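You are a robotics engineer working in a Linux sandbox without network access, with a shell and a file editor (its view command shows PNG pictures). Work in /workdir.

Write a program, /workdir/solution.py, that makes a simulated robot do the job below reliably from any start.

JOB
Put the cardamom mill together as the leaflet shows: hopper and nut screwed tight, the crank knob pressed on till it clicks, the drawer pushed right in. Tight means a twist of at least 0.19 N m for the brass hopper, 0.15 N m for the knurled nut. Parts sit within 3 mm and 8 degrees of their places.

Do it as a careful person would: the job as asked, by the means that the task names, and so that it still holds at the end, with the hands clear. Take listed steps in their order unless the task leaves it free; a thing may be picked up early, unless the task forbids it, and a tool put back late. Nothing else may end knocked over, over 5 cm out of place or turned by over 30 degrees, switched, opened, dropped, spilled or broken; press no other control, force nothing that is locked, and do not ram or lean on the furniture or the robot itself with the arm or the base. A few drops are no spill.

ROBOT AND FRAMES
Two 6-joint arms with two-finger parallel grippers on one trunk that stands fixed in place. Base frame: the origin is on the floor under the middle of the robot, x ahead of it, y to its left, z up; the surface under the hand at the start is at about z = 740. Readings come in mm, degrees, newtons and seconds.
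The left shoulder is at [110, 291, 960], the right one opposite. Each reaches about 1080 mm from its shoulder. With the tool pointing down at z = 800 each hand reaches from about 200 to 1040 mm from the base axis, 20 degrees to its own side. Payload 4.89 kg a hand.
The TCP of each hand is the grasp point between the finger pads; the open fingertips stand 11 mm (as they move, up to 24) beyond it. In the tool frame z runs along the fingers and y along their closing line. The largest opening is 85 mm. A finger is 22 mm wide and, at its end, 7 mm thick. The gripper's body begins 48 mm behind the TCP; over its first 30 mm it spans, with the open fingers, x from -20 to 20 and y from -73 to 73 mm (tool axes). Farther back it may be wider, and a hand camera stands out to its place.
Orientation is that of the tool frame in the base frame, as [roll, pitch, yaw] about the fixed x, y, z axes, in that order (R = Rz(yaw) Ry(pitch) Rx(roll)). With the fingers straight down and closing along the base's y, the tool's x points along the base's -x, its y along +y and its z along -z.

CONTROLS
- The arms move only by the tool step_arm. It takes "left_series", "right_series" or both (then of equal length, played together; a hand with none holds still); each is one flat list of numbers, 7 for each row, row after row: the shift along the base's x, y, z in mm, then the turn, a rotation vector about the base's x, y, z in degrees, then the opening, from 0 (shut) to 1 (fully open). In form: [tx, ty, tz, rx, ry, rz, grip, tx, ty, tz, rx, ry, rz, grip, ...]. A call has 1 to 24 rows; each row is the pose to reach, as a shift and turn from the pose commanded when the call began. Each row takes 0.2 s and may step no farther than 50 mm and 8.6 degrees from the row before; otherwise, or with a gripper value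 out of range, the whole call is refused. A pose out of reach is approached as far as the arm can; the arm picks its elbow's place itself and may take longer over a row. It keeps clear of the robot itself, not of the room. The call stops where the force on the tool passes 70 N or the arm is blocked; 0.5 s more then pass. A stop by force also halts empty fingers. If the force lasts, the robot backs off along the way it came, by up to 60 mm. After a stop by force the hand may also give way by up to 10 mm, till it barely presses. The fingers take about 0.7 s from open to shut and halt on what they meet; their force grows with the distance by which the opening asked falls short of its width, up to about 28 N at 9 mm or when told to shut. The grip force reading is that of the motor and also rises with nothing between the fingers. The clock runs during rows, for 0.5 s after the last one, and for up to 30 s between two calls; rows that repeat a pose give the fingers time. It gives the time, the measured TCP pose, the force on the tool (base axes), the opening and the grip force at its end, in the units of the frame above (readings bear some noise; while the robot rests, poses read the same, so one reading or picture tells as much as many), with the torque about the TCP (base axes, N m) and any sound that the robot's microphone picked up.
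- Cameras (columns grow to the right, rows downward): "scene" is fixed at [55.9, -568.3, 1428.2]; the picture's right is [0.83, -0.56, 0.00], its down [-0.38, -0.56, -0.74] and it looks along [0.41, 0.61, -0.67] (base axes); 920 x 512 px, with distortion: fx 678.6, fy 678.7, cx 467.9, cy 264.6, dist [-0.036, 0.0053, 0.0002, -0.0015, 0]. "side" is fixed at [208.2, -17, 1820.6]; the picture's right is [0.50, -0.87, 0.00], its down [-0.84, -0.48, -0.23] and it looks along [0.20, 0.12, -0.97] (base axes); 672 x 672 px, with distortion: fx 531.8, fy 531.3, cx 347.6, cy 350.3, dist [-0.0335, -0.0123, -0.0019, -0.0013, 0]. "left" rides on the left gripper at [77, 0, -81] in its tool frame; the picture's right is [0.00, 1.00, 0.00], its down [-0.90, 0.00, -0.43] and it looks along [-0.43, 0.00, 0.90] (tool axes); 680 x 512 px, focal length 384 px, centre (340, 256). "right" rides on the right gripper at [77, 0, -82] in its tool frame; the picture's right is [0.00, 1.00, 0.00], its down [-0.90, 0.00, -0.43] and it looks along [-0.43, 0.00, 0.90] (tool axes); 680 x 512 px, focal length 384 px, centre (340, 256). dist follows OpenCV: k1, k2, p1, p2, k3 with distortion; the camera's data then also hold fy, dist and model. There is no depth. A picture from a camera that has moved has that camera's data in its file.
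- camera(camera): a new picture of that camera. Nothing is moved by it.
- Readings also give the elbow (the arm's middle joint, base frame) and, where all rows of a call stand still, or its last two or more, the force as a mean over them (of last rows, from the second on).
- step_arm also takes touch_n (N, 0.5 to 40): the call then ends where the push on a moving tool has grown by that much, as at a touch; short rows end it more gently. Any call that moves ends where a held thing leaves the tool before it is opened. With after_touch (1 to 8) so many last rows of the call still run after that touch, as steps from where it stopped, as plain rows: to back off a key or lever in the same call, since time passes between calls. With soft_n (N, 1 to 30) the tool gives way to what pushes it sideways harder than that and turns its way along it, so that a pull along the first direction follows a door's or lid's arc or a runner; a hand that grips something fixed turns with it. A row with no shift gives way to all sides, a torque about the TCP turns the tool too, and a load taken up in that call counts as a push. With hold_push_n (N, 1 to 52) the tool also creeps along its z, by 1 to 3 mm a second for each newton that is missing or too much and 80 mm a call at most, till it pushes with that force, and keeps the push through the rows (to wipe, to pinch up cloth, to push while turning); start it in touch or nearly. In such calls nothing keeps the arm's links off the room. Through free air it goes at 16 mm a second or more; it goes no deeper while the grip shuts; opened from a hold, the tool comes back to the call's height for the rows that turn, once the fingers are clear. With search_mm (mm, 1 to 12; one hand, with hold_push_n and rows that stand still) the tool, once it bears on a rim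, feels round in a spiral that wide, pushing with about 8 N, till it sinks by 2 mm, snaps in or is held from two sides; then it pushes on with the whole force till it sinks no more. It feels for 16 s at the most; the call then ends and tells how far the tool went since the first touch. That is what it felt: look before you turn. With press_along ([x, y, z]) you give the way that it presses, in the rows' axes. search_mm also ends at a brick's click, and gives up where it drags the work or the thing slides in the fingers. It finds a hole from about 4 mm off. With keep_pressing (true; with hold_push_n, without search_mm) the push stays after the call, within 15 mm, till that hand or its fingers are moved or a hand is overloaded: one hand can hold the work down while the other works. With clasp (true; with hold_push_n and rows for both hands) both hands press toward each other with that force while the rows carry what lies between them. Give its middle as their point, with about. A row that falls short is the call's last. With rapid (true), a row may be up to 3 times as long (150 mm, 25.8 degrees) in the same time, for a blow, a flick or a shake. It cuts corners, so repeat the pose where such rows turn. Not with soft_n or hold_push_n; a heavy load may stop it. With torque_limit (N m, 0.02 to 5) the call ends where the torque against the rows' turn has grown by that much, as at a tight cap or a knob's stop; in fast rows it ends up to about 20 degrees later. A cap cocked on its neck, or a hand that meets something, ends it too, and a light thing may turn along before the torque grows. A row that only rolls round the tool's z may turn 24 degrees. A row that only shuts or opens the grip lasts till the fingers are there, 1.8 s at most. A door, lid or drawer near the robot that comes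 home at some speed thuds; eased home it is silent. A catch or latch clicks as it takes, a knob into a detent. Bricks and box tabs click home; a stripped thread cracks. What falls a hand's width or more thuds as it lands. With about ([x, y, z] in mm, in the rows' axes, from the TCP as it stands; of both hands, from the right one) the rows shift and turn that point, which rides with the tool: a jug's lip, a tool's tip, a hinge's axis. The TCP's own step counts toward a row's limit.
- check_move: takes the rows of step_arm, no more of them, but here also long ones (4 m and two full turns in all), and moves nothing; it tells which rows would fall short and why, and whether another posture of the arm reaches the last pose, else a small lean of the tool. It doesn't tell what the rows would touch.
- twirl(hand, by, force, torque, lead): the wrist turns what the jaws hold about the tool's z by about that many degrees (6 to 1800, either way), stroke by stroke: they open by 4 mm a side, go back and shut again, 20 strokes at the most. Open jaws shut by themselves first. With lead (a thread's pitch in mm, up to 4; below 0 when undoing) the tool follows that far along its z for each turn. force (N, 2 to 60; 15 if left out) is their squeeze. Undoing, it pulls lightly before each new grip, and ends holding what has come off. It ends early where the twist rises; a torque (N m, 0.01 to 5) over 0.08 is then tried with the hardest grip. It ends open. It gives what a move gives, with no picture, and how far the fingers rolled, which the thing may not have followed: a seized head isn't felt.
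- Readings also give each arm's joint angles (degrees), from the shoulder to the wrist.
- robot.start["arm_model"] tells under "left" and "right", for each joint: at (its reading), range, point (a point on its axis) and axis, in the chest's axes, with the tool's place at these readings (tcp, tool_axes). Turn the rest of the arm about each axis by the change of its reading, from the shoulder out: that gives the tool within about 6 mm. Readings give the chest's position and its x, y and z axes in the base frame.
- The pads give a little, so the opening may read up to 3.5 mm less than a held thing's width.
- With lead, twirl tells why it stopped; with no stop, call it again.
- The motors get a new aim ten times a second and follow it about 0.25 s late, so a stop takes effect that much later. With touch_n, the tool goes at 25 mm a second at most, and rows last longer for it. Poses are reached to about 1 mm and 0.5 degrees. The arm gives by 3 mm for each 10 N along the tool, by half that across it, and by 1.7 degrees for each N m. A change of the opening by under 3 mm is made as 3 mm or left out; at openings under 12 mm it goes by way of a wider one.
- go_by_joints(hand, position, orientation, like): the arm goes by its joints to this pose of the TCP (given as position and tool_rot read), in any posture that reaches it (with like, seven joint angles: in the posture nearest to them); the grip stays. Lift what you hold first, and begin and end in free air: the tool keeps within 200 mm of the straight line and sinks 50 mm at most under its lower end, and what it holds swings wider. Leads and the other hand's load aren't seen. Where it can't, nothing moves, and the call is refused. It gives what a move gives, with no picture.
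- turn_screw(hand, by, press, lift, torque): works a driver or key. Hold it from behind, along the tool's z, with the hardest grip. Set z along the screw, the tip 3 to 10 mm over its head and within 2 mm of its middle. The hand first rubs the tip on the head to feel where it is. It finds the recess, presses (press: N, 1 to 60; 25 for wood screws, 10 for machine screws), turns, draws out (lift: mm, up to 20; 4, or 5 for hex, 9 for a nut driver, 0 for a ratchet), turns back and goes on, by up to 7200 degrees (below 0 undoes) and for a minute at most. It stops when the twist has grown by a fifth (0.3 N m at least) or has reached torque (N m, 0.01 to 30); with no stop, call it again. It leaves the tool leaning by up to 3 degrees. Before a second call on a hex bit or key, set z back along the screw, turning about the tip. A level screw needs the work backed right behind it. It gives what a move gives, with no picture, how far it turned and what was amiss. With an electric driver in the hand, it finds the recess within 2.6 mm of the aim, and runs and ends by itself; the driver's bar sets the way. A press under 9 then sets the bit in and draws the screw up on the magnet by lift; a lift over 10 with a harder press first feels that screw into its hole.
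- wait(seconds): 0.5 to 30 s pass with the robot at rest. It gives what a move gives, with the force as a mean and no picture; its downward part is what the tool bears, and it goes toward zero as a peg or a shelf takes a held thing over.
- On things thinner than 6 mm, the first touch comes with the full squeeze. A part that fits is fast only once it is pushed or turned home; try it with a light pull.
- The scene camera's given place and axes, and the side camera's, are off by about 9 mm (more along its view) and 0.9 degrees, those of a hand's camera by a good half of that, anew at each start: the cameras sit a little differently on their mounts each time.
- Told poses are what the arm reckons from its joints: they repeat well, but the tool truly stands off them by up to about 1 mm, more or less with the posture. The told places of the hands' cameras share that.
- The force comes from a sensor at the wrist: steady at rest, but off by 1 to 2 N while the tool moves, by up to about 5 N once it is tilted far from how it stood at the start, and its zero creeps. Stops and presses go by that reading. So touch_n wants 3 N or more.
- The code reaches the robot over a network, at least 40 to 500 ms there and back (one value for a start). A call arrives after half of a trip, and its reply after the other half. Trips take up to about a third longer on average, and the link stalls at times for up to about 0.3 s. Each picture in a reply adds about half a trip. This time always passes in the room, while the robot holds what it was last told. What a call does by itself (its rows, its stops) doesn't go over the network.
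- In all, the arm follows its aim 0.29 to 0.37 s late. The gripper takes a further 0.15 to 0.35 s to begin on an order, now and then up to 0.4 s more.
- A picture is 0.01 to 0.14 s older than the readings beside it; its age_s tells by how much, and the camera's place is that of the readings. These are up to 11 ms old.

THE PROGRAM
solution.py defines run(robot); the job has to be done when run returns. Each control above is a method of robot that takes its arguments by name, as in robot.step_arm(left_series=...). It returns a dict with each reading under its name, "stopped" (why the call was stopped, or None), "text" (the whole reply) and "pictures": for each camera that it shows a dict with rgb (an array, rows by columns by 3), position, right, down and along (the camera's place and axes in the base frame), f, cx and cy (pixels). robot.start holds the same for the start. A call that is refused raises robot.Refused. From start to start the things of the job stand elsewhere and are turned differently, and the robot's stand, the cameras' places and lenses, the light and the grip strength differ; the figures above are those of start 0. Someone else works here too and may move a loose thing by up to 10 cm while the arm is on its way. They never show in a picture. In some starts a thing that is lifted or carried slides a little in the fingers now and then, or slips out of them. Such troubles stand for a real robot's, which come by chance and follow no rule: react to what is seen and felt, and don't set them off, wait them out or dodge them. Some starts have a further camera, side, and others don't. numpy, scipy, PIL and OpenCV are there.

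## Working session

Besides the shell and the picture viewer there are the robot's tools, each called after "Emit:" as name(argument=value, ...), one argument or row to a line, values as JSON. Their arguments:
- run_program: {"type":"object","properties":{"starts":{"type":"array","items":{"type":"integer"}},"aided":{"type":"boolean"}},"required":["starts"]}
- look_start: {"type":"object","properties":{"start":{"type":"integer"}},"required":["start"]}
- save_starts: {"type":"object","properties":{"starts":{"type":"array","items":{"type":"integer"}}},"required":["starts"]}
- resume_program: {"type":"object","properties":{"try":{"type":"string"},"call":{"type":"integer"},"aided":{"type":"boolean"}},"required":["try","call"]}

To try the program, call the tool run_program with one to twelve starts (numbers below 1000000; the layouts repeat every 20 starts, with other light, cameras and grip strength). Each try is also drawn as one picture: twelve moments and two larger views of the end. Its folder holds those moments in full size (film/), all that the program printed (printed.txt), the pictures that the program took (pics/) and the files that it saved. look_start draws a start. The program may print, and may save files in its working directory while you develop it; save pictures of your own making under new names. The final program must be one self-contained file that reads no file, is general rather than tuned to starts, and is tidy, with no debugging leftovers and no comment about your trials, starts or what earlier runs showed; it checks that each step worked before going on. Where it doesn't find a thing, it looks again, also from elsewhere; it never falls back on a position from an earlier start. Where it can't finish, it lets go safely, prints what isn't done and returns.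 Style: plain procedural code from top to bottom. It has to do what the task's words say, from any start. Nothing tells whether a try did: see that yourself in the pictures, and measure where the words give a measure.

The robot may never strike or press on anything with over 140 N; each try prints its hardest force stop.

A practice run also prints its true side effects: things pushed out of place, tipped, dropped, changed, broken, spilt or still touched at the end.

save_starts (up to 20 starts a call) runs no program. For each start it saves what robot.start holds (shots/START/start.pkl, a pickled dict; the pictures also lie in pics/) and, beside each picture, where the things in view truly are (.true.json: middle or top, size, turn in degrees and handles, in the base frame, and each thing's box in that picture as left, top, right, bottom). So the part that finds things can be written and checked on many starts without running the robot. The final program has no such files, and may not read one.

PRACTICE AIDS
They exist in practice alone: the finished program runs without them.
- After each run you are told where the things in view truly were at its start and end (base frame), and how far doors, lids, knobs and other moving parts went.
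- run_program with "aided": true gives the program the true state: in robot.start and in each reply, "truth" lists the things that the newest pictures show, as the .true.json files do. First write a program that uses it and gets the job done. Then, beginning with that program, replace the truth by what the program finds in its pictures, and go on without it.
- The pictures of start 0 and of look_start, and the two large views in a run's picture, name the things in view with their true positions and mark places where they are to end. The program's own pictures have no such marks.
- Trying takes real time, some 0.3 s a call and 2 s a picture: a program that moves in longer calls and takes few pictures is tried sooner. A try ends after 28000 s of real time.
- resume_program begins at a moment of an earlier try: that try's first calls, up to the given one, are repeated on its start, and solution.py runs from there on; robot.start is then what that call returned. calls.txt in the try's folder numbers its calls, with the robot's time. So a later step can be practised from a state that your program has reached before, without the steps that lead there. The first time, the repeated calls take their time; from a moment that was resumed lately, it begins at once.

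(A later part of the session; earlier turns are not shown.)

View /workdir/runs/043_start244/film.png

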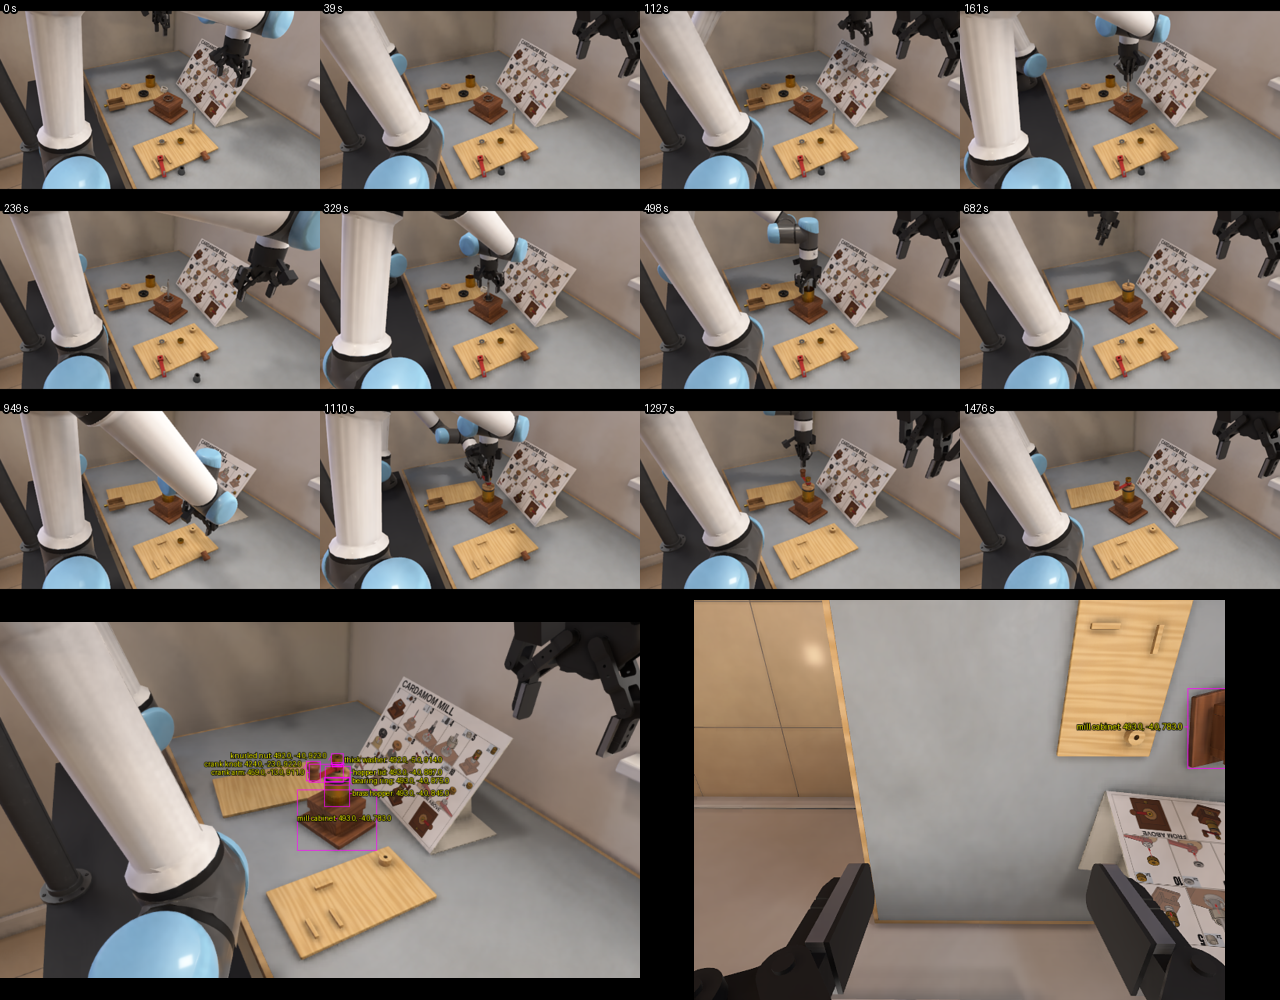

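```bash
cd /workdir; ls runs/043_start244/pics | grep png | tr '\n' ' ' | cut -c1-3000; echo; cat runs/043_start244/pics/$(ls runs/043_start244/pics | grep json | sed -n 60p); echo; grep -n "step_arm\|stopped" solution.py | head -40; cat build.py
```

```text
000_left.png 000_right.png 000_scene.png 000_side.png 007_right.png 010_right.png 012_right.png 015_right.png 017_right.png 022_right.png 027_left.png 030_left.png 032_left.png 035_left.png 037_left.png 042_left.png 045_left.png 047_left.png 049_left.png 053_left.png 059_right.png 065_right.png 068_right.png 073_right.png 082_right.png 091_right.png 094_right.png 098_right.png 101_right.png 106_right.png 111_right.png 114_right.png 116_right.png 118_right.png 120_right.png 124_right.png 128_left.png 131_left.png 133_left.png 135_left.png 137_left.png 141_left.png 147_right.png 150_right.png 155_right.png 161_right.png 171_right.png 174_right.png 179_left.png 183_left.png 187_left.png 194_left.png 204_left.png 207_left.png 210_left.png 213_left.png 218_left.png 224_left.png 237_left.png 240_left.png 243_left.png 246_left.png 251_left.png 257_left.png 272_left.png 275_left.png 278_left.png 281_left.png 286_left.png 292_left.png 299_left.png 303_left.png 308_right.png 311_right.png 315_right.png 324_right.png 326_right.png 328_right.png 330_right.png 332_right.png 335_right.png 340_left.png 342_left.png 344_left.png 346_left.png 348_left.png 351_left.png 357_right.png 360_right.png 364_right.png 375_right.png 377_right.png 379_right.png 381_right.png 383_right.png 386_right.png 390_left.png 392_left.png 394_left.png 397_left.png 399_left.png 402_left.png 405_left.png 408_left.png 413_left.png 420_left.png 428_left.png 431_left.png 437_right.png 440_right.png 444_right.png 450_right.png 457_right.png 460_right.png 463_right.png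 467_right.png 471_right.png 478_right.png 485_left.png 509_right.png 512_right.png 516_right.png 519_right.png 523_right.png 537_right.png 540_right.png 544_right.png 550_right.png 570_left.png 573_left.png 576_left.png 579_left.png 585_right.png 594_right.png 597_right.png 601_right.png 610_right.png 613_right.png 618_left.png 621_left.png 625_left.png 631_left.png 645_left.png 648_left.png 652_left.png 655_left.png 659_left.png 666_left.png 669_left.png 

{"position": [425.4, 80.4, 1033.5], "right": [0.977, 0.2123, 0.0193], "down": [0.1843, -0.8865, 0.4244], "along": [0.1072, -0.4111, -0.9052], "f": 383.8, "cx": 340.0, "cy": 256.0, "age_s": 0.085}
455:    """Runs through the poses and tells whether it was stopped. state["aim"] keeps the commanded pose."""
458:        stopped = call("step_arm", **series(hand, part), **options)["stopped"]
459:        state["aim"][hand] = tool(hand) if stopped or "hold_push_n" in options else part[-1]
460:        if hand in state["held"] and ("left the tool" in (stopped or "") or opening(hand) < 3):
462:        if "blocked" in (stopped or ""):
465:        if stopped:
474:        stopped = play(hand, poses + poses[-1:] * 2)
477:        if stopped or miss < 1.5:
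479:    if stopped or miss > 4:
1699:        stopped = call("twirl", hand=hand, by=720, force=squeeze, torque=torque, lead=lead)["stopped"]
1701:        if stopped:
1703:    slipped = re.search(r"at about ([\d.]+) N m", stopped or "")
1704:    if "torque" in (stopped or "") or slipped and float(slipped[1]) > torque - 0.04:
import sys,glob,re
head='import functools\nimport itertools\nimport re\n\nimport cv2\nimport numpy as np\nfrom scipy.spatial.transform import Rotation\n\n'
parts=[open(f).read() for f in sorted(glob.glob('src/*.py'))]
s=head+'\n\n'.join(parts)
if sys.argv[1:]==['final']:
    s=open('doc.txt').read()+''.join(l for l in s.splitlines(True) if not l.rstrip().endswith('# DEV'))
else:
    s+='\n\n'+open('devhooks.py').read()+'\n'+''.join(open(f).read() for f in sys.argv[1:])
open('solution.py','w').write(s)
```

```bash
cd /workdir; sed -n 1,520p solution.py
```

```text
"""Puts the cardamom mill together in the leaflet's order.

The hand cameras survey the table, and each part is found by fitting the edges of its shape to the pictures.
A grip is chosen that keeps the hand clear where the part lies and at the mill. The part is lowered by touch,
screwed or pressed home where it has to be, and looked at on its seat before the next one is fetched.
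A step that doesn't work out is begun again from a new look.

Lengths are in mm, angles in degrees, and poses are 4 x 4 matrices in the base frame unless said otherwise.
"""
import functools
import itertools
import re

import cv2
import numpy as np
from scipy.spatial.transform import Rotation

# ---------------------------------------------------------------- geometry

X, Y, Z = np.eye(3)
DOWN = np.diag([-1.0, 1.0, -1.0])


def rot(vector):
    return Rotation.from_rotvec(vector, degrees=True).as_matrix()


def rotvec(R):
    return Rotation.from_matrix(R).as_rotvec(degrees=True)


def norm(v):
    return np.linalg.norm(v, axis=-1)


def unit(v):
    v = np.asarray(v, float)
    return v / np.maximum(norm(v), 1e-9)[..., None]


def frame(p=(0, 0, 0), R=np.eye(3)):
    T = np.eye(4)
    T[:3, :3], T[:3, 3] = R, p
    return T


def shift(x=0.0, y=0.0, z=0.0):
    return frame([x, y, z])


def turn(axis, degrees):
    return frame(R=rot(axis * degrees))


def inv(T):
    return frame(-T[:3, :3].T @ T[:3, 3], T[:3, :3].T)


def apply(T, points):
    return np.asarray(points) @ T[:3, :3].T + T[:3, 3]


def swing(a, b):
    """The shortest rotation vector that takes direction a to direction b."""
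    c = np.cross(a, b)
    return unit(c) * np.degrees(np.arctan2(norm(c), a @ b))


def heading(v):
    return float(np.degrees(np.arctan2(v[1], v[0])))


def wrap(degrees, period=360.0):
    return (degrees + period / 2) % period - period / 2


def tilt(T):
    return float(np.degrees(np.arccos(np.clip(T[2, 2], -1, 1))))


# ---------------------------------------------------------------- shapes

def lathe(profile, place=np.eye(4)):
    """A solid of revolution from a closed, anticlockwise (radius, height) outline."""
    profile = np.array(profile, float)
    low = profile[:, 1].min() - 1
    cells = np.round((profile - [0, low]) * 10).astype(np.int32)
    section = np.zeros((cells[:, 1].max() + 11, cells[:, 0].max() + 11), np.uint8)
    cv2.fillPoly(section, [cells], 1)
    both = np.hstack([section[:, ::-1], section])
    depth = cv2.distanceTransform(both, cv2.DIST_L2, 3) - cv2.distanceTransform(1 - both, cv2.DIST_L2, 3)
    return dict(profile=profile, low=low, depth=depth[:, section.shape[1]:] / 10, place=place, hole=False)


def prism(outline, low, high, hole=False):
    """An upright solid, or a hole, from a convex, anticlockwise (x, y) outline."""
    return dict(outline=np.array(outline, float), low=low, high=high, hole=hole)


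def box(x0, x1, y0, y1, z0, z1, hole=False):
    return prism([(x0, y0), (x1, y0), (x1, y1), (x0, y1)], z0, z1, hole)


def hexagon(flats, low, high, hole=False):
    angles = np.radians(np.arange(30, 390, 60))
    return prism(np.c_[np.cos(angles), np.sin(angles)] * flats / np.sqrt(3), low, high, hole)


def depth_in(solids, points):
    """About how far each point lies inside the solids; below 0 outside."""
    total = np.full(len(points), -9.0)
    for s in solids:
        if "profile" in s:
            p = apply(inv(s["place"]), points)
            rows, columns = s["depth"].shape
            i = np.clip(np.round((p[:, 2] - s["low"]) * 10), 0, rows - 1).astype(int)
            j = np.clip(np.round(np.hypot(p[:, 0], p[:, 1]) * 10), 0, columns - 1).astype(int)
            d = s["depth"][i, j]
        else:
            inward = unit(np.roll(s["outline"], -1, 0) - s["outline"]) @ [[0, 1], [-1, 0]]
            d = (inward @ points[:, :2].T - (inward * s["outline"]).sum(1)[:, None]).min(0)
            d = np.minimum(d, np.minimum(points[:, 2] - s["low"], s["high"] - points[:, 2]))
        total = np.minimum(total, -d) if s["hole"] else np.maximum(total, d)
    return total


def stations(a, b, gap):
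    n = max(1, round(norm(b - a) / gap))
    return a + (b - a) * ((np.arange(n) + 0.5) / n)[:, None]


def shape(solids, gap=1.5, lines=()):
    """Points along the lines and the sharp edges of the solids, and along their round sides for the outline."""
    def straight(a, b):
        points = stations(np.array(a), np.array(b), gap)
        return np.c_[points, np.tile(unit(np.subtract(b, a)), (len(points), 1))]

    edges, sides, rounds, hulls = [straight(a, b) for a, b in lines], [], [np.zeros((0, 12))], []
    for s in solids:
        curves = []
        if "profile" in s:
            outline, R, hull = s["profile"], s["place"][:3, :3], []
            for before, (r, z), after in zip(np.roll(outline, 1, 0), outline, np.roll(outline, -1, 0)):
                came, way = unit((r, z) - before), unit(after - (r, z))
                a = np.linspace(0, 2 * np.pi, max(12, int(6.3 * r / gap)), endpoint=False)
                ring = np.c_[np.cos(a), np.sin(a), 0 * a]
                circle = np.c_[apply(s["place"], ring * r + Z * z), np.cross(Z, ring) @ R.T]
                hull.append(circle[:, :3])
                if r > 0 and came @ way < 0.75:
                    curves.append(circle)
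                elif r > 0 and came[0] * way[1] > came[1] * way[0]:
                    rounds.append(np.hstack([circle, *((ring * d[1] - Z * d[0]) @ R.T for d in (came, way))]))
                if way[1] > 0.3:
                    sides += [[*apply(s["place"], Z * h), *R[:, 2], radius, *way]
                              for radius, h in stations(np.array([r, z]), after, gap)]
        else:
            hull = low, high = [np.c_[s["outline"], np.full(len(s["outline"]), z)] for z in (s["low"], s["high"])]
            ends = [*zip(low, np.roll(low, 1, 0)), *zip(high, np.roll(high, 1, 0)), *zip(low, high)]
            curves = [straight(a, b) for a, b in ends]
        if not s["hole"]:
            hulls.append(np.vstack(hull))
        curves = np.vstack(curves)
        u = unit(np.cross(curves[:, 3:], [0.31, 0.52, 0.79]))
        v = np.cross(curves[:, 3:], u)
        filled = sum((depth_in(solids, curves[:, :3] + 0.7 * (np.cos(a) * u + np.sin(a) * v)) > 0).astype(int)
                     for a in np.linspace(0, 2 * np.pi, 24, endpoint=False))
        edges.append(curves[(abs(filled - 12) > 1) & (filled > 2) & (filled < 21)])
    edges, rounds = np.vstack(edges), np.vstack(rounds)
    corners = np.vstack([edges[:, :3], rounds[:, :3], *hulls])
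    low, high = corners.min(0), corners.max(0)
    probes = np.random.default_rng(0).uniform(low, high, (1500, 3))
    return dict(solids=solids, points=edges[:, :3], tangents=edges[:, 3:], sides=np.reshape(sides, (-1, 9)), rounds=rounds,
                hulls=hulls, corners=corners, inside=probes[depth_in(solids, probes) > 0.6][:150],
                middle=(low + high) / 2, reach=norm(high - low) / 2)


def outline_points(model, eye):
    """Edge and outline points, with their tangents, for an eye in the model's own frame."""
    centre, axis, (radius, outward, upward) = model["sides"][:, :3], model["sides"][:, 3:6], model["sides"][:, 6:].T
    along = ((eye - centre) * axis).sum(1)
    across = eye - centre - axis * along[:, None]
    cosine = (radius + outward / upward * along) / np.maximum(norm(across), 1e-6)
    ok = abs(cosine) < 0.95
    sine = np.sqrt(1 - np.minimum(cosine ** 2, 1))
    rounds = model["rounds"]
    rim = ((eye - rounds[:, :3]) * rounds[:, 6:9]).sum(1) * ((eye - rounds[:, :3]) * rounds[:, 9:]).sum(1) < 0
    points, tangents = [model["points"], rounds[rim, :3]], [model["tangents"], rounds[rim, 3:6]]
    for sign in (1, -1):
        out = unit(across) * cosine[:, None] + sign * np.cross(axis, unit(across)) * sine[:, None]
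        points.append((centre + out * radius[:, None])[ok])
        tangents.append((out * outward[:, None] + axis * upward[:, None])[ok])
    return np.vstack(points), np.vstack(tangents)


def hidden(model, pose, points, eye):
    """Which points the model, standing at pose, hides from the eye."""
    points, eye = apply(inv(pose), points), apply(inv(pose), eye)
    way = unit(eye - points)
    nearest = ((model["middle"] - points) * way).sum(1)
    near = norm(points + way * nearest[:, None] - model["middle"]) < model["reach"]
    start = np.maximum(nearest - model["reach"], 0.6)[near]
    steps = start[:, None] + np.linspace(0, 1, 36) ** 1.4 * (nearest[near] + model["reach"] - start)[:, None]
    probes = points[near, None] + way[near, None] * steps[..., None]
    result = np.zeros(len(points), bool)
    result[near] = (depth_in(model["solids"], probes.reshape(-1, 3)) > 0.22).reshape(steps.shape).any(1)
    return result


def tube(inner, outer, low, high, place=np.eye(4)):
    return lathe([(inner, low), (outer, low), (outer, high), (inner, high)], place)


def peg(radius, low, high, place=np.eye(4)):
    return lathe([(0, low), (radius, low), (radius, high - 0.8), (radius - 0.8, high), (0, high)], place)


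# Each thing in its own frame: the origin is under its axis or middle, and z is up as it stands on the mill.
SHAPES = {
    "cabinet": shape([box(-65, 65, -75, 75, 0, 12), box(-46, 46, -45, 45, 12, 51), box(-50, 50, -50, 50, 51, 76),
                      box(-29, 29, -60, 36, 12, 51, hole=True), tube(20.3, 24.3, 76, 86),
                      box(-26, 26, -4.5, 4.5, 76, 88, hole=True), dict(tube(0, 4.3, 50, 77), hole=True)], 3),
    "shaft": shape([tube(0, 4, 0, 18), hexagon(10, 18, 103.6), box(-3.5, 3.5, -3.5, 3.5, 103.6, 114.6),
                    peg(2.9, 114.6, 129.5)], 1.2),
    "cone burr": shape([lathe([(0, 0), (13.2, 0), (13.2, 3.7), (9.85, 14.7), (9.85, 26), (0, 26)]),
                        hexagon(10.6, -0.1, 26.1, hole=True)], 1),
    "ring burr": shape([tube(14.5, 19.4, 0, 22), box(18, 23.8, -3, 3, 0, 22), box(-23.8, -18, -3, 3, 0, 22)]),
    "hopper": shape([lathe([(25.4, 0), (29.1, 0), (29.1, 20), (28.4, 22), (28.4, 57.9), (25.4, 57.2), (25.4, 26.5),
                            (16.3, 26.5), (16.3, 22), (25.4, 22)])], 2),
    "bearing ring": shape([lathe([(21, 0), (24.5, 0), (24.5, 6.2), (28.5, 6.2), (28.5, 14), (21, 14)]),
                           tube(6.25, 10, 0, 14), box(9, 23, -3, 3, 4.5, 14), box(-23, -9, -3, 3, 4.5, 14)], 2),
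    "lid": shape([lathe([(6.5, 0), (28.4, 0), (28.4, 10), (7.7, 10), (6.5, 8.8)])], 2),
    "crank": shape([box(-9.9, 9.9, -9.9, 9.9, 0, 11.8), box(9.9, 77.8, -6.7, 6.7, 0.3, 5.7), peg(3.5, 5.7, 23.5, shift(70)),
                    box(-3.8, 3.8, -3.8, 3.8, -0.1, 11.9, hole=True)]),
    "washer": shape([tube(3.8, 10.9, 0, 4)], 1),
    "nut": shape([lathe([(3.4, 0), (9, 0), (9, 5), (12.8, 5), (12.8, 15), (4, 15), (3.4, 14.4)])], 1),
    "knob": shape([lathe([(3.5, 0), (11.35, 0), (11.35, 19), (13.85, 24.9), (13.85, 29.7), (12.6, 32.1), (9.6, 33.8),
                          (0, 33.8), (0, 20), (3.5, 20)])], 1.2),
    "drawer": shape([box(-28, 28, -40, 40, 0, 35), box(-24, 24, -36.2, 36.2, 4, 36, hole=True),
                     lathe([(0, 0), (5, 0), (5, 9.2), (7.8, 9.2), (7.8, 18), (0, 18)],
                           shift(0, -40, 20) @ turn(X, 90))], 2.5),
    "draining board": shape([box(-85, 85, -150, 150, 0, 10), box(-46.5, -38.5, -60, -20, 10, 18),
                             box(20.5, 64.5, -111.5, -103.5, 10, 18), box(20.5, 64.5, -61.5, -53.5, 10, 18),
                             tube(6.5, 13.5, 10, 27, shift(-42.5, 110))], 4),
    "bamboo board": shape([box(-95, 95, -150, 150, 0, 10)], 4),
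}


# ---------------------------------------------------------------- fitting a shape to pictures

def project(view, points):
    p = apply(inv(view["camera"]), points)
    return p[..., :2] / np.maximum(p[..., 2:], 1.0) * view["f"] + view["centre"]


def sample(image, pixels):
    pixels = pixels.astype(np.float32)
    return cv2.remap(image, pixels[..., 0], pixels[..., 1], cv2.INTER_CUBIC, borderMode=cv2.BORDER_REPLICATE)


def in_sight(view, points, others=()):
    """Which points lie in the picture and are hidden neither by the fingers nor by the other things."""
    height, width = view["open"].shape
    u, v = project(view, points).T
    ok = (u > 4) & (u < width - 5) & (v > 4) & (v < height - 5)
    ok[ok] = view["open"][v[ok].astype(int), u[ok].astype(int)]
    for model, pose in others:
        ok[ok] = ~hidden(model, pose, points[ok], view["camera"][:3, 3])
    return ok


def visible_edges(model, pose, view, others=()):
    eye = view["camera"][:3, 3]
    points, tangents = outline_points(model, apply(inv(pose), eye))
    world = apply(pose, points)
    ok = abs((unit(eye - world) * (tangents @ pose[:3, :3].T)).sum(1)) < 0.97
    ok[ok] = in_sight(view, world[ok], [(model, pose), *others])
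    return points[ok], tangents[ok]


def nearest_edges(view, points, tangents, spread):
    """For each point: the edge's normal in the picture, the way to the best edge along it, and its clarity."""
    pixels = project(view, points)
    along = unit(project(view, points + 0.1 * tangents) - pixels)
    normal = along @ [[0, 1], [-1, 0]]
    steps = np.arange(-np.ceil(2 * spread + 1), np.ceil(2 * spread + 1) + 0.1, 0.5)
    line = pixels[:, None] + normal[:, None] * steps[:, None]
    strips = [sample(view["image"], line + k * along[:, None]) for k in (-2, -1, 0, 1, 2)]
    mean = sum(strips) / 5
    light = 2 * np.sqrt(np.maximum(mean.mean((1, 2)), 0) + 6)[:, None]
    slope = norm(mean[:, 2:] - mean[:, :-2]) / light
    lengthwise = norm(strips[4] + strips[3] - strips[1] - strips[0])[:, 2:-2] / 6 / light
    left, middle, right = slope[:, :-2], slope[:, 1:-1], slope[:, 2:]
    offset = steps[2:-2] + np.clip(0.25 * (left - right) / np.minimum(left - 2 * middle + right, -1e-9), -0.25, 0.25)
    clarity = middle ** 2 / (middle ** 2 + (2 * lengthwise) ** 2 + view["grain"] ** 2)
    merit = ((middle >= left) & (middle > right)) * clarity * middle ** 0.4 * np.exp(-0.5 * (offset / spread) ** 2)
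    best = np.arange(len(points)), merit.argmax(1)
    return normal, offset[best], clarity[best] * (merit[best] > 0)


def fit(model, pose, views, slack=(5, 5, 5, 10, 10, 10), spreads=(4, 3, 2, 1.5, 1, 1, 0.8, 0.8), others=(),
        prior=None, pivot=None):
    """Moves the model until its edges lie on those in the views. Slack is how far (mm, degrees) it may
    be from the prior pose. Gives the pose and the share of its visible edges that the views confirm."""
    prior = pose if prior is None else prior
    pivot = model["middle"] if pivot is None else pivot
    stiffness = 1 / np.array(slack, float) ** 2
    score, edges = 0.0, []
    for k, spread in enumerate(spreads):
        if k % 4 == 0:
            edges = [(view, *visible_edges(model, pose, view, others)) for view in views]
            edges = [e for e in edges if len(e[1]) > 5]
        if not edges:
            return pose, 0.0
        middle = apply(pose, pivot)
        rows, misses, clarities = [], [], []
        for view, points, tangents in edges:
            world = apply(pose, points)
            normal, offset, clarity = nearest_edges(view, world, tangents @ pose[:3, :3].T, spread)
            p = apply(inv(view["camera"]), world)
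            pull = np.c_[normal, -(normal * p[:, :2]).sum(1) / p[:, 2]] * (view["f"] / p[:, 2:])
            pull = pull @ view["camera"][:3, :3].T
            rows.append(np.c_[pull, np.radians(np.cross(world - middle, pull))])
            misses.append(offset)
            clarities.append(clarity)
        J, miss, clarity = np.vstack(rows), np.concatenate(misses), np.concatenate(clarities)
        drift = np.r_[middle - apply(prior, pivot), rotvec(pose[:3, :3] @ prior[:3, :3].T)]
        step = np.zeros(6)
        for _ in range(3):
            weight = clarity / (1 + ((miss - J @ step) / spread) ** 2) ** 2 / (spread ** 2 + 1)
            step = np.linalg.solve(J.T @ (J * weight[:, None]) + np.diag(stiffness + 1e-3),
                                   J.T @ (weight * miss) - stiffness * drift)
        pose = frame(middle + step[:3], rot(step[3:])) @ frame(-middle) @ pose
        score = float(np.mean(clarity * np.exp(-0.5 * ((miss - J @ step) / 0.7) ** 2)))
    return pose, score


def finger_reach(opening):
    """How far the fingertips stand beyond the TCP at this opening."""
    return float(np.interp(opening, [0, 20, 40, 60, 72, 85], [24, 23.6, 22, 18.6, 15.6, 11]))


def past_fingers(mount, f, centre, size, opening):
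    """The pixels of a hand's camera that the gripper leaves open."""
    mask = np.ones(size, np.uint8)
    view = dict(camera=mount, f=f, centre=centre)
    tip, gap = finger_reach(opening), opening / 2
    for sign in (1, -1):
        for y0, y1, z0, z1, half in ((-0.5, 9, tip - 39, tip + 0.7, 11.7), (6, 15, tip - 39, tip - 6, 9),
                                     (2, 34, tip - 62, tip - 34, 15), (-gap, 0, -75, -55, 20)):
            corners = [(x, sign * (gap + y), z) for x in (-half, half) for y in (y0, y1) for z in (z0, z1)]
            cv2.fillConvexPoly(mask, cv2.convexHull(np.round(project(view, corners)).astype(np.int32)), 0)
    return mask


def make_view(picture, hand, tool_pose, opening):
    image = cv2.GaussianBlur(picture["rgb"].astype(np.float32), (0, 0), 0.6)
    centre, mount = np.array([picture["cx"], picture["cy"]]) - 0.5, state["mount"][hand]
    return dict(picture=picture, image=image, f=picture["f"], centre=centre, tool=tool_pose, camera=tool_pose @ mount,
                grain=2.5 * float(np.median(norm(np.diff(np.sqrt(image[::3] + 6), axis=1)))), grey=state["grey"].get(hand),
                open=past_fingers(mount, picture["f"], centre, image.shape[:2], opening))


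# ---------------------------------------------------------------- the arms

HANDS = ("right", "left")
SIDE = {"left": 1, "right": -1}
state = {}
places = {}   # the pose of each thing that has been found
mounted = {}  # the parts on the mill, with their poses in the cabinet's frame


class Trouble(Exception):
    """A step did not work out."""


class OutOfReach(Trouble):
    """A move was not begun, as the arm would not have got there."""


def call(control, **arguments):
    reply = getattr(state["robot"], control)(**arguments)
    state["now"].update(reply)
    if any(line.startswith("heard") and ("snap" in line or "click" in line) for line in reply["text"].splitlines()):
        state["fast"].add("knob")
    return reply


def tool(hand):
    now = state["now"]
    return frame(now[hand + "_position"], Rotation.from_euler("xyz", now[hand + "_tool_rot"], degrees=True).as_matrix())


def opening(hand):
    return float(state["now"][hand + "_opening"])


def force(hand):
    return np.array(state["now"][hand + "_contact_force"], float)


def load(hand):
    """The weight that the hand bears at rest."""
    call("wait", seconds=0.5)
    return -force(hand)[2]


def pointing(p, yaw=0.0, lean=0.0):
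    """A tool pose with the fingers down; a lean above 0 takes the camera up and over the TCP."""
    return frame(p, rot(Z * yaw) @ rot(Y * lean) @ DOWN)


def wrist(hand, place, axis):
    """For a TCP and the tool's z: the wrist's middle, the way the arm points, and the second wrist joint's axis."""
    middle = place - 242 * axis
    way = (middle - [60, 420 * SIDE[hand], 0]) * [1, 1, 0]
    ahead = rot(Z * SIDE[hand] * np.degrees(np.arcsin(min(1, 134 / norm(way))))) @ unit(way)
    return middle, ahead, unit(np.cross(axis, np.cross(Z, ahead)))


def to_numbers(hand, pose):
    """A tool pose as place, swing from the vertical and roll of the last joint: straight lines in these stay in range."""
    across = wrist(hand, pose[:3, 3], pose[:3, 2])[2]
    return np.r_[pose[:3, 3], swing(-Z, pose[:3, 2])[:2], heading(-across @ pose[:3, :3])]


def to_pose(hand, numbers):
    axis = rot([numbers[3], numbers[4], 0]) @ -Z
    across = wrist(hand, numbers[:3], axis)[2]
    return frame(numbers[:3], np.c_[-across, np.cross(across, axis), axis] @ rot(Z * -numbers[5]))


def path(hand, start, goals, step=46.0, degrees=7.5):
    poses, a = [], to_numbers(hand, start)
    for goal in goals:
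        b = to_numbers(hand, goal)
        fine = [to_pose(hand, a + (b - a) * k / 8) for k in range(9)]
        turned = max(norm(rotvec(p[:3, :3] @ q[:3, :3].T)) for p, q in zip(fine, fine[1:])) * 8
        n = int(max(1, np.ceil(norm((b - a)[:3]) / step), np.ceil(turned / degrees)))
        poses += [to_pose(hand, a + (b - a) * k / n) for k in range(1, n + 1)]
        a = b
    return poses


def series(hand, poses):
    """The poses as rows. A turn is counted on past a half turn, so that it keeps its sense."""
    aim, rows, turned = state["aim"][hand], [], np.zeros(3)
    for pose in poses:
        vector = rotvec(pose[:3, :3] @ aim[:3, :3].T)
        turned = min((vector + k * unit(vector) for k in (0, -360, 360)), key=lambda other: norm(other - turned))
        rows += [*(pose[:3, 3] - aim[:3, 3]), *turned, state["grip"][hand] / 85]
    return {hand + "_series": [float(number) for number in rows]}


def play(hand, poses, **options):
    """Runs through the poses and tells whether it was stopped. state["aim"] keeps the commanded pose."""
    for first in range(0, len(poses), 24):
        part = poses[first:first + 24]
        stopped = call("step_arm", **series(hand, part), **options)["stopped"]
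        state["aim"][hand] = tool(hand) if stopped or "hold_push_n" in options else part[-1]
        if hand in state["held"] and ("left the tool" in (stopped or "") or opening(hand) < 3):
            raise Trouble(f"the {state['held'].pop(hand)[0]} slipped out")
        if "blocked" in (stopped or ""):
            state["barred"].append((hand, tool(hand)))
            raise Trouble(f"the {hand} arm met something")
        if stopped:
            return True
    return False


def move(hand, *goals, step=46.0, degrees=7.5):
    """A move through free air, made good once if it ends off its last goal."""
    for _ in range(2):
        poses = path(hand, state["aim"][hand], goals, step, degrees)
        stopped = play(hand, poses + poses[-1:] * 2)
        state["aim"][hand], goals = tool(hand), goals[-1:]
        miss = norm((tool(hand) - goals[0])[:3, 3])
        if stopped or miss < 1.5:
            break
    if stopped or miss > 4:
        state["barred"].append((hand, goals[0]))
        raise Trouble(f"the {hand} arm was held up")


def feel(hand, *goals, step=2.5, touch=3):
    """A slow move that ends at a touch; tells whether there was one."""
    poses = path(hand, state["aim"][hand], goals, step)
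    return play(hand, poses + poses[-1:] * 2, touch_n=touch)


def set_grip(hand, width):
    width = float(np.clip(width, 0, 85))
    if width != state["grip"][hand]:
        state["grip"][hand] = width
        play(hand, [state["aim"][hand]])


def look(hand):
    picture = state["robot"].camera(camera=hand)["pictures"][hand]
    view = make_view(picture, hand, tool(hand), opening(hand))
    return view


# ---------------------------------------------------------------- how the hand cameras truly sit

NOMINAL_MOUNT = frame([76.8, 0, -81.25], rot(Y * -25.5) @ rot(Z * 90))
OPEN_FINGERS = shape([], 0.7, [line for s in (1, -1) for line in (
    [(-10.6, 42.6 * s, -22), (-10.6, 42.6 * s, 6)], [(-5.5, 42.6 * s, 10.85), (7.5, 42.6 * s, 10.85)],
    [(11.55, 43.87 * s, -24), (11.55, 43.87 * s, 6)], [(11.55, 48.96 * s, -24), (11.55, 48.96 * s, 6)],
    [(11.55, 44.5 * s, -26.77), (11.55, 48.5 * s, -26.77)])])


def features(view):
    if "features" in view:
        return view["features"]
    grey = cv2.createCLAHE(2.0, (4, 4)).apply(cv2.cvtColor(view["picture"]["rgb"], cv2.COLOR_RGB2GRAY))
    finder = cv2.SIFT_create(1200, contrastThreshold=0.02, enable_precise_upscale=True)
    spots, looks = finder.detectAndCompute(grey, view["open"])
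    pixels = np.array([spot.pt for spot in spots])
    rays = unit(np.c_[(pixels - view["centre"]) / view["f"], np.ones(len(pixels))])
    view["features"] = rays, np.sqrt(looks / looks.sum(1, keepdims=True))
```

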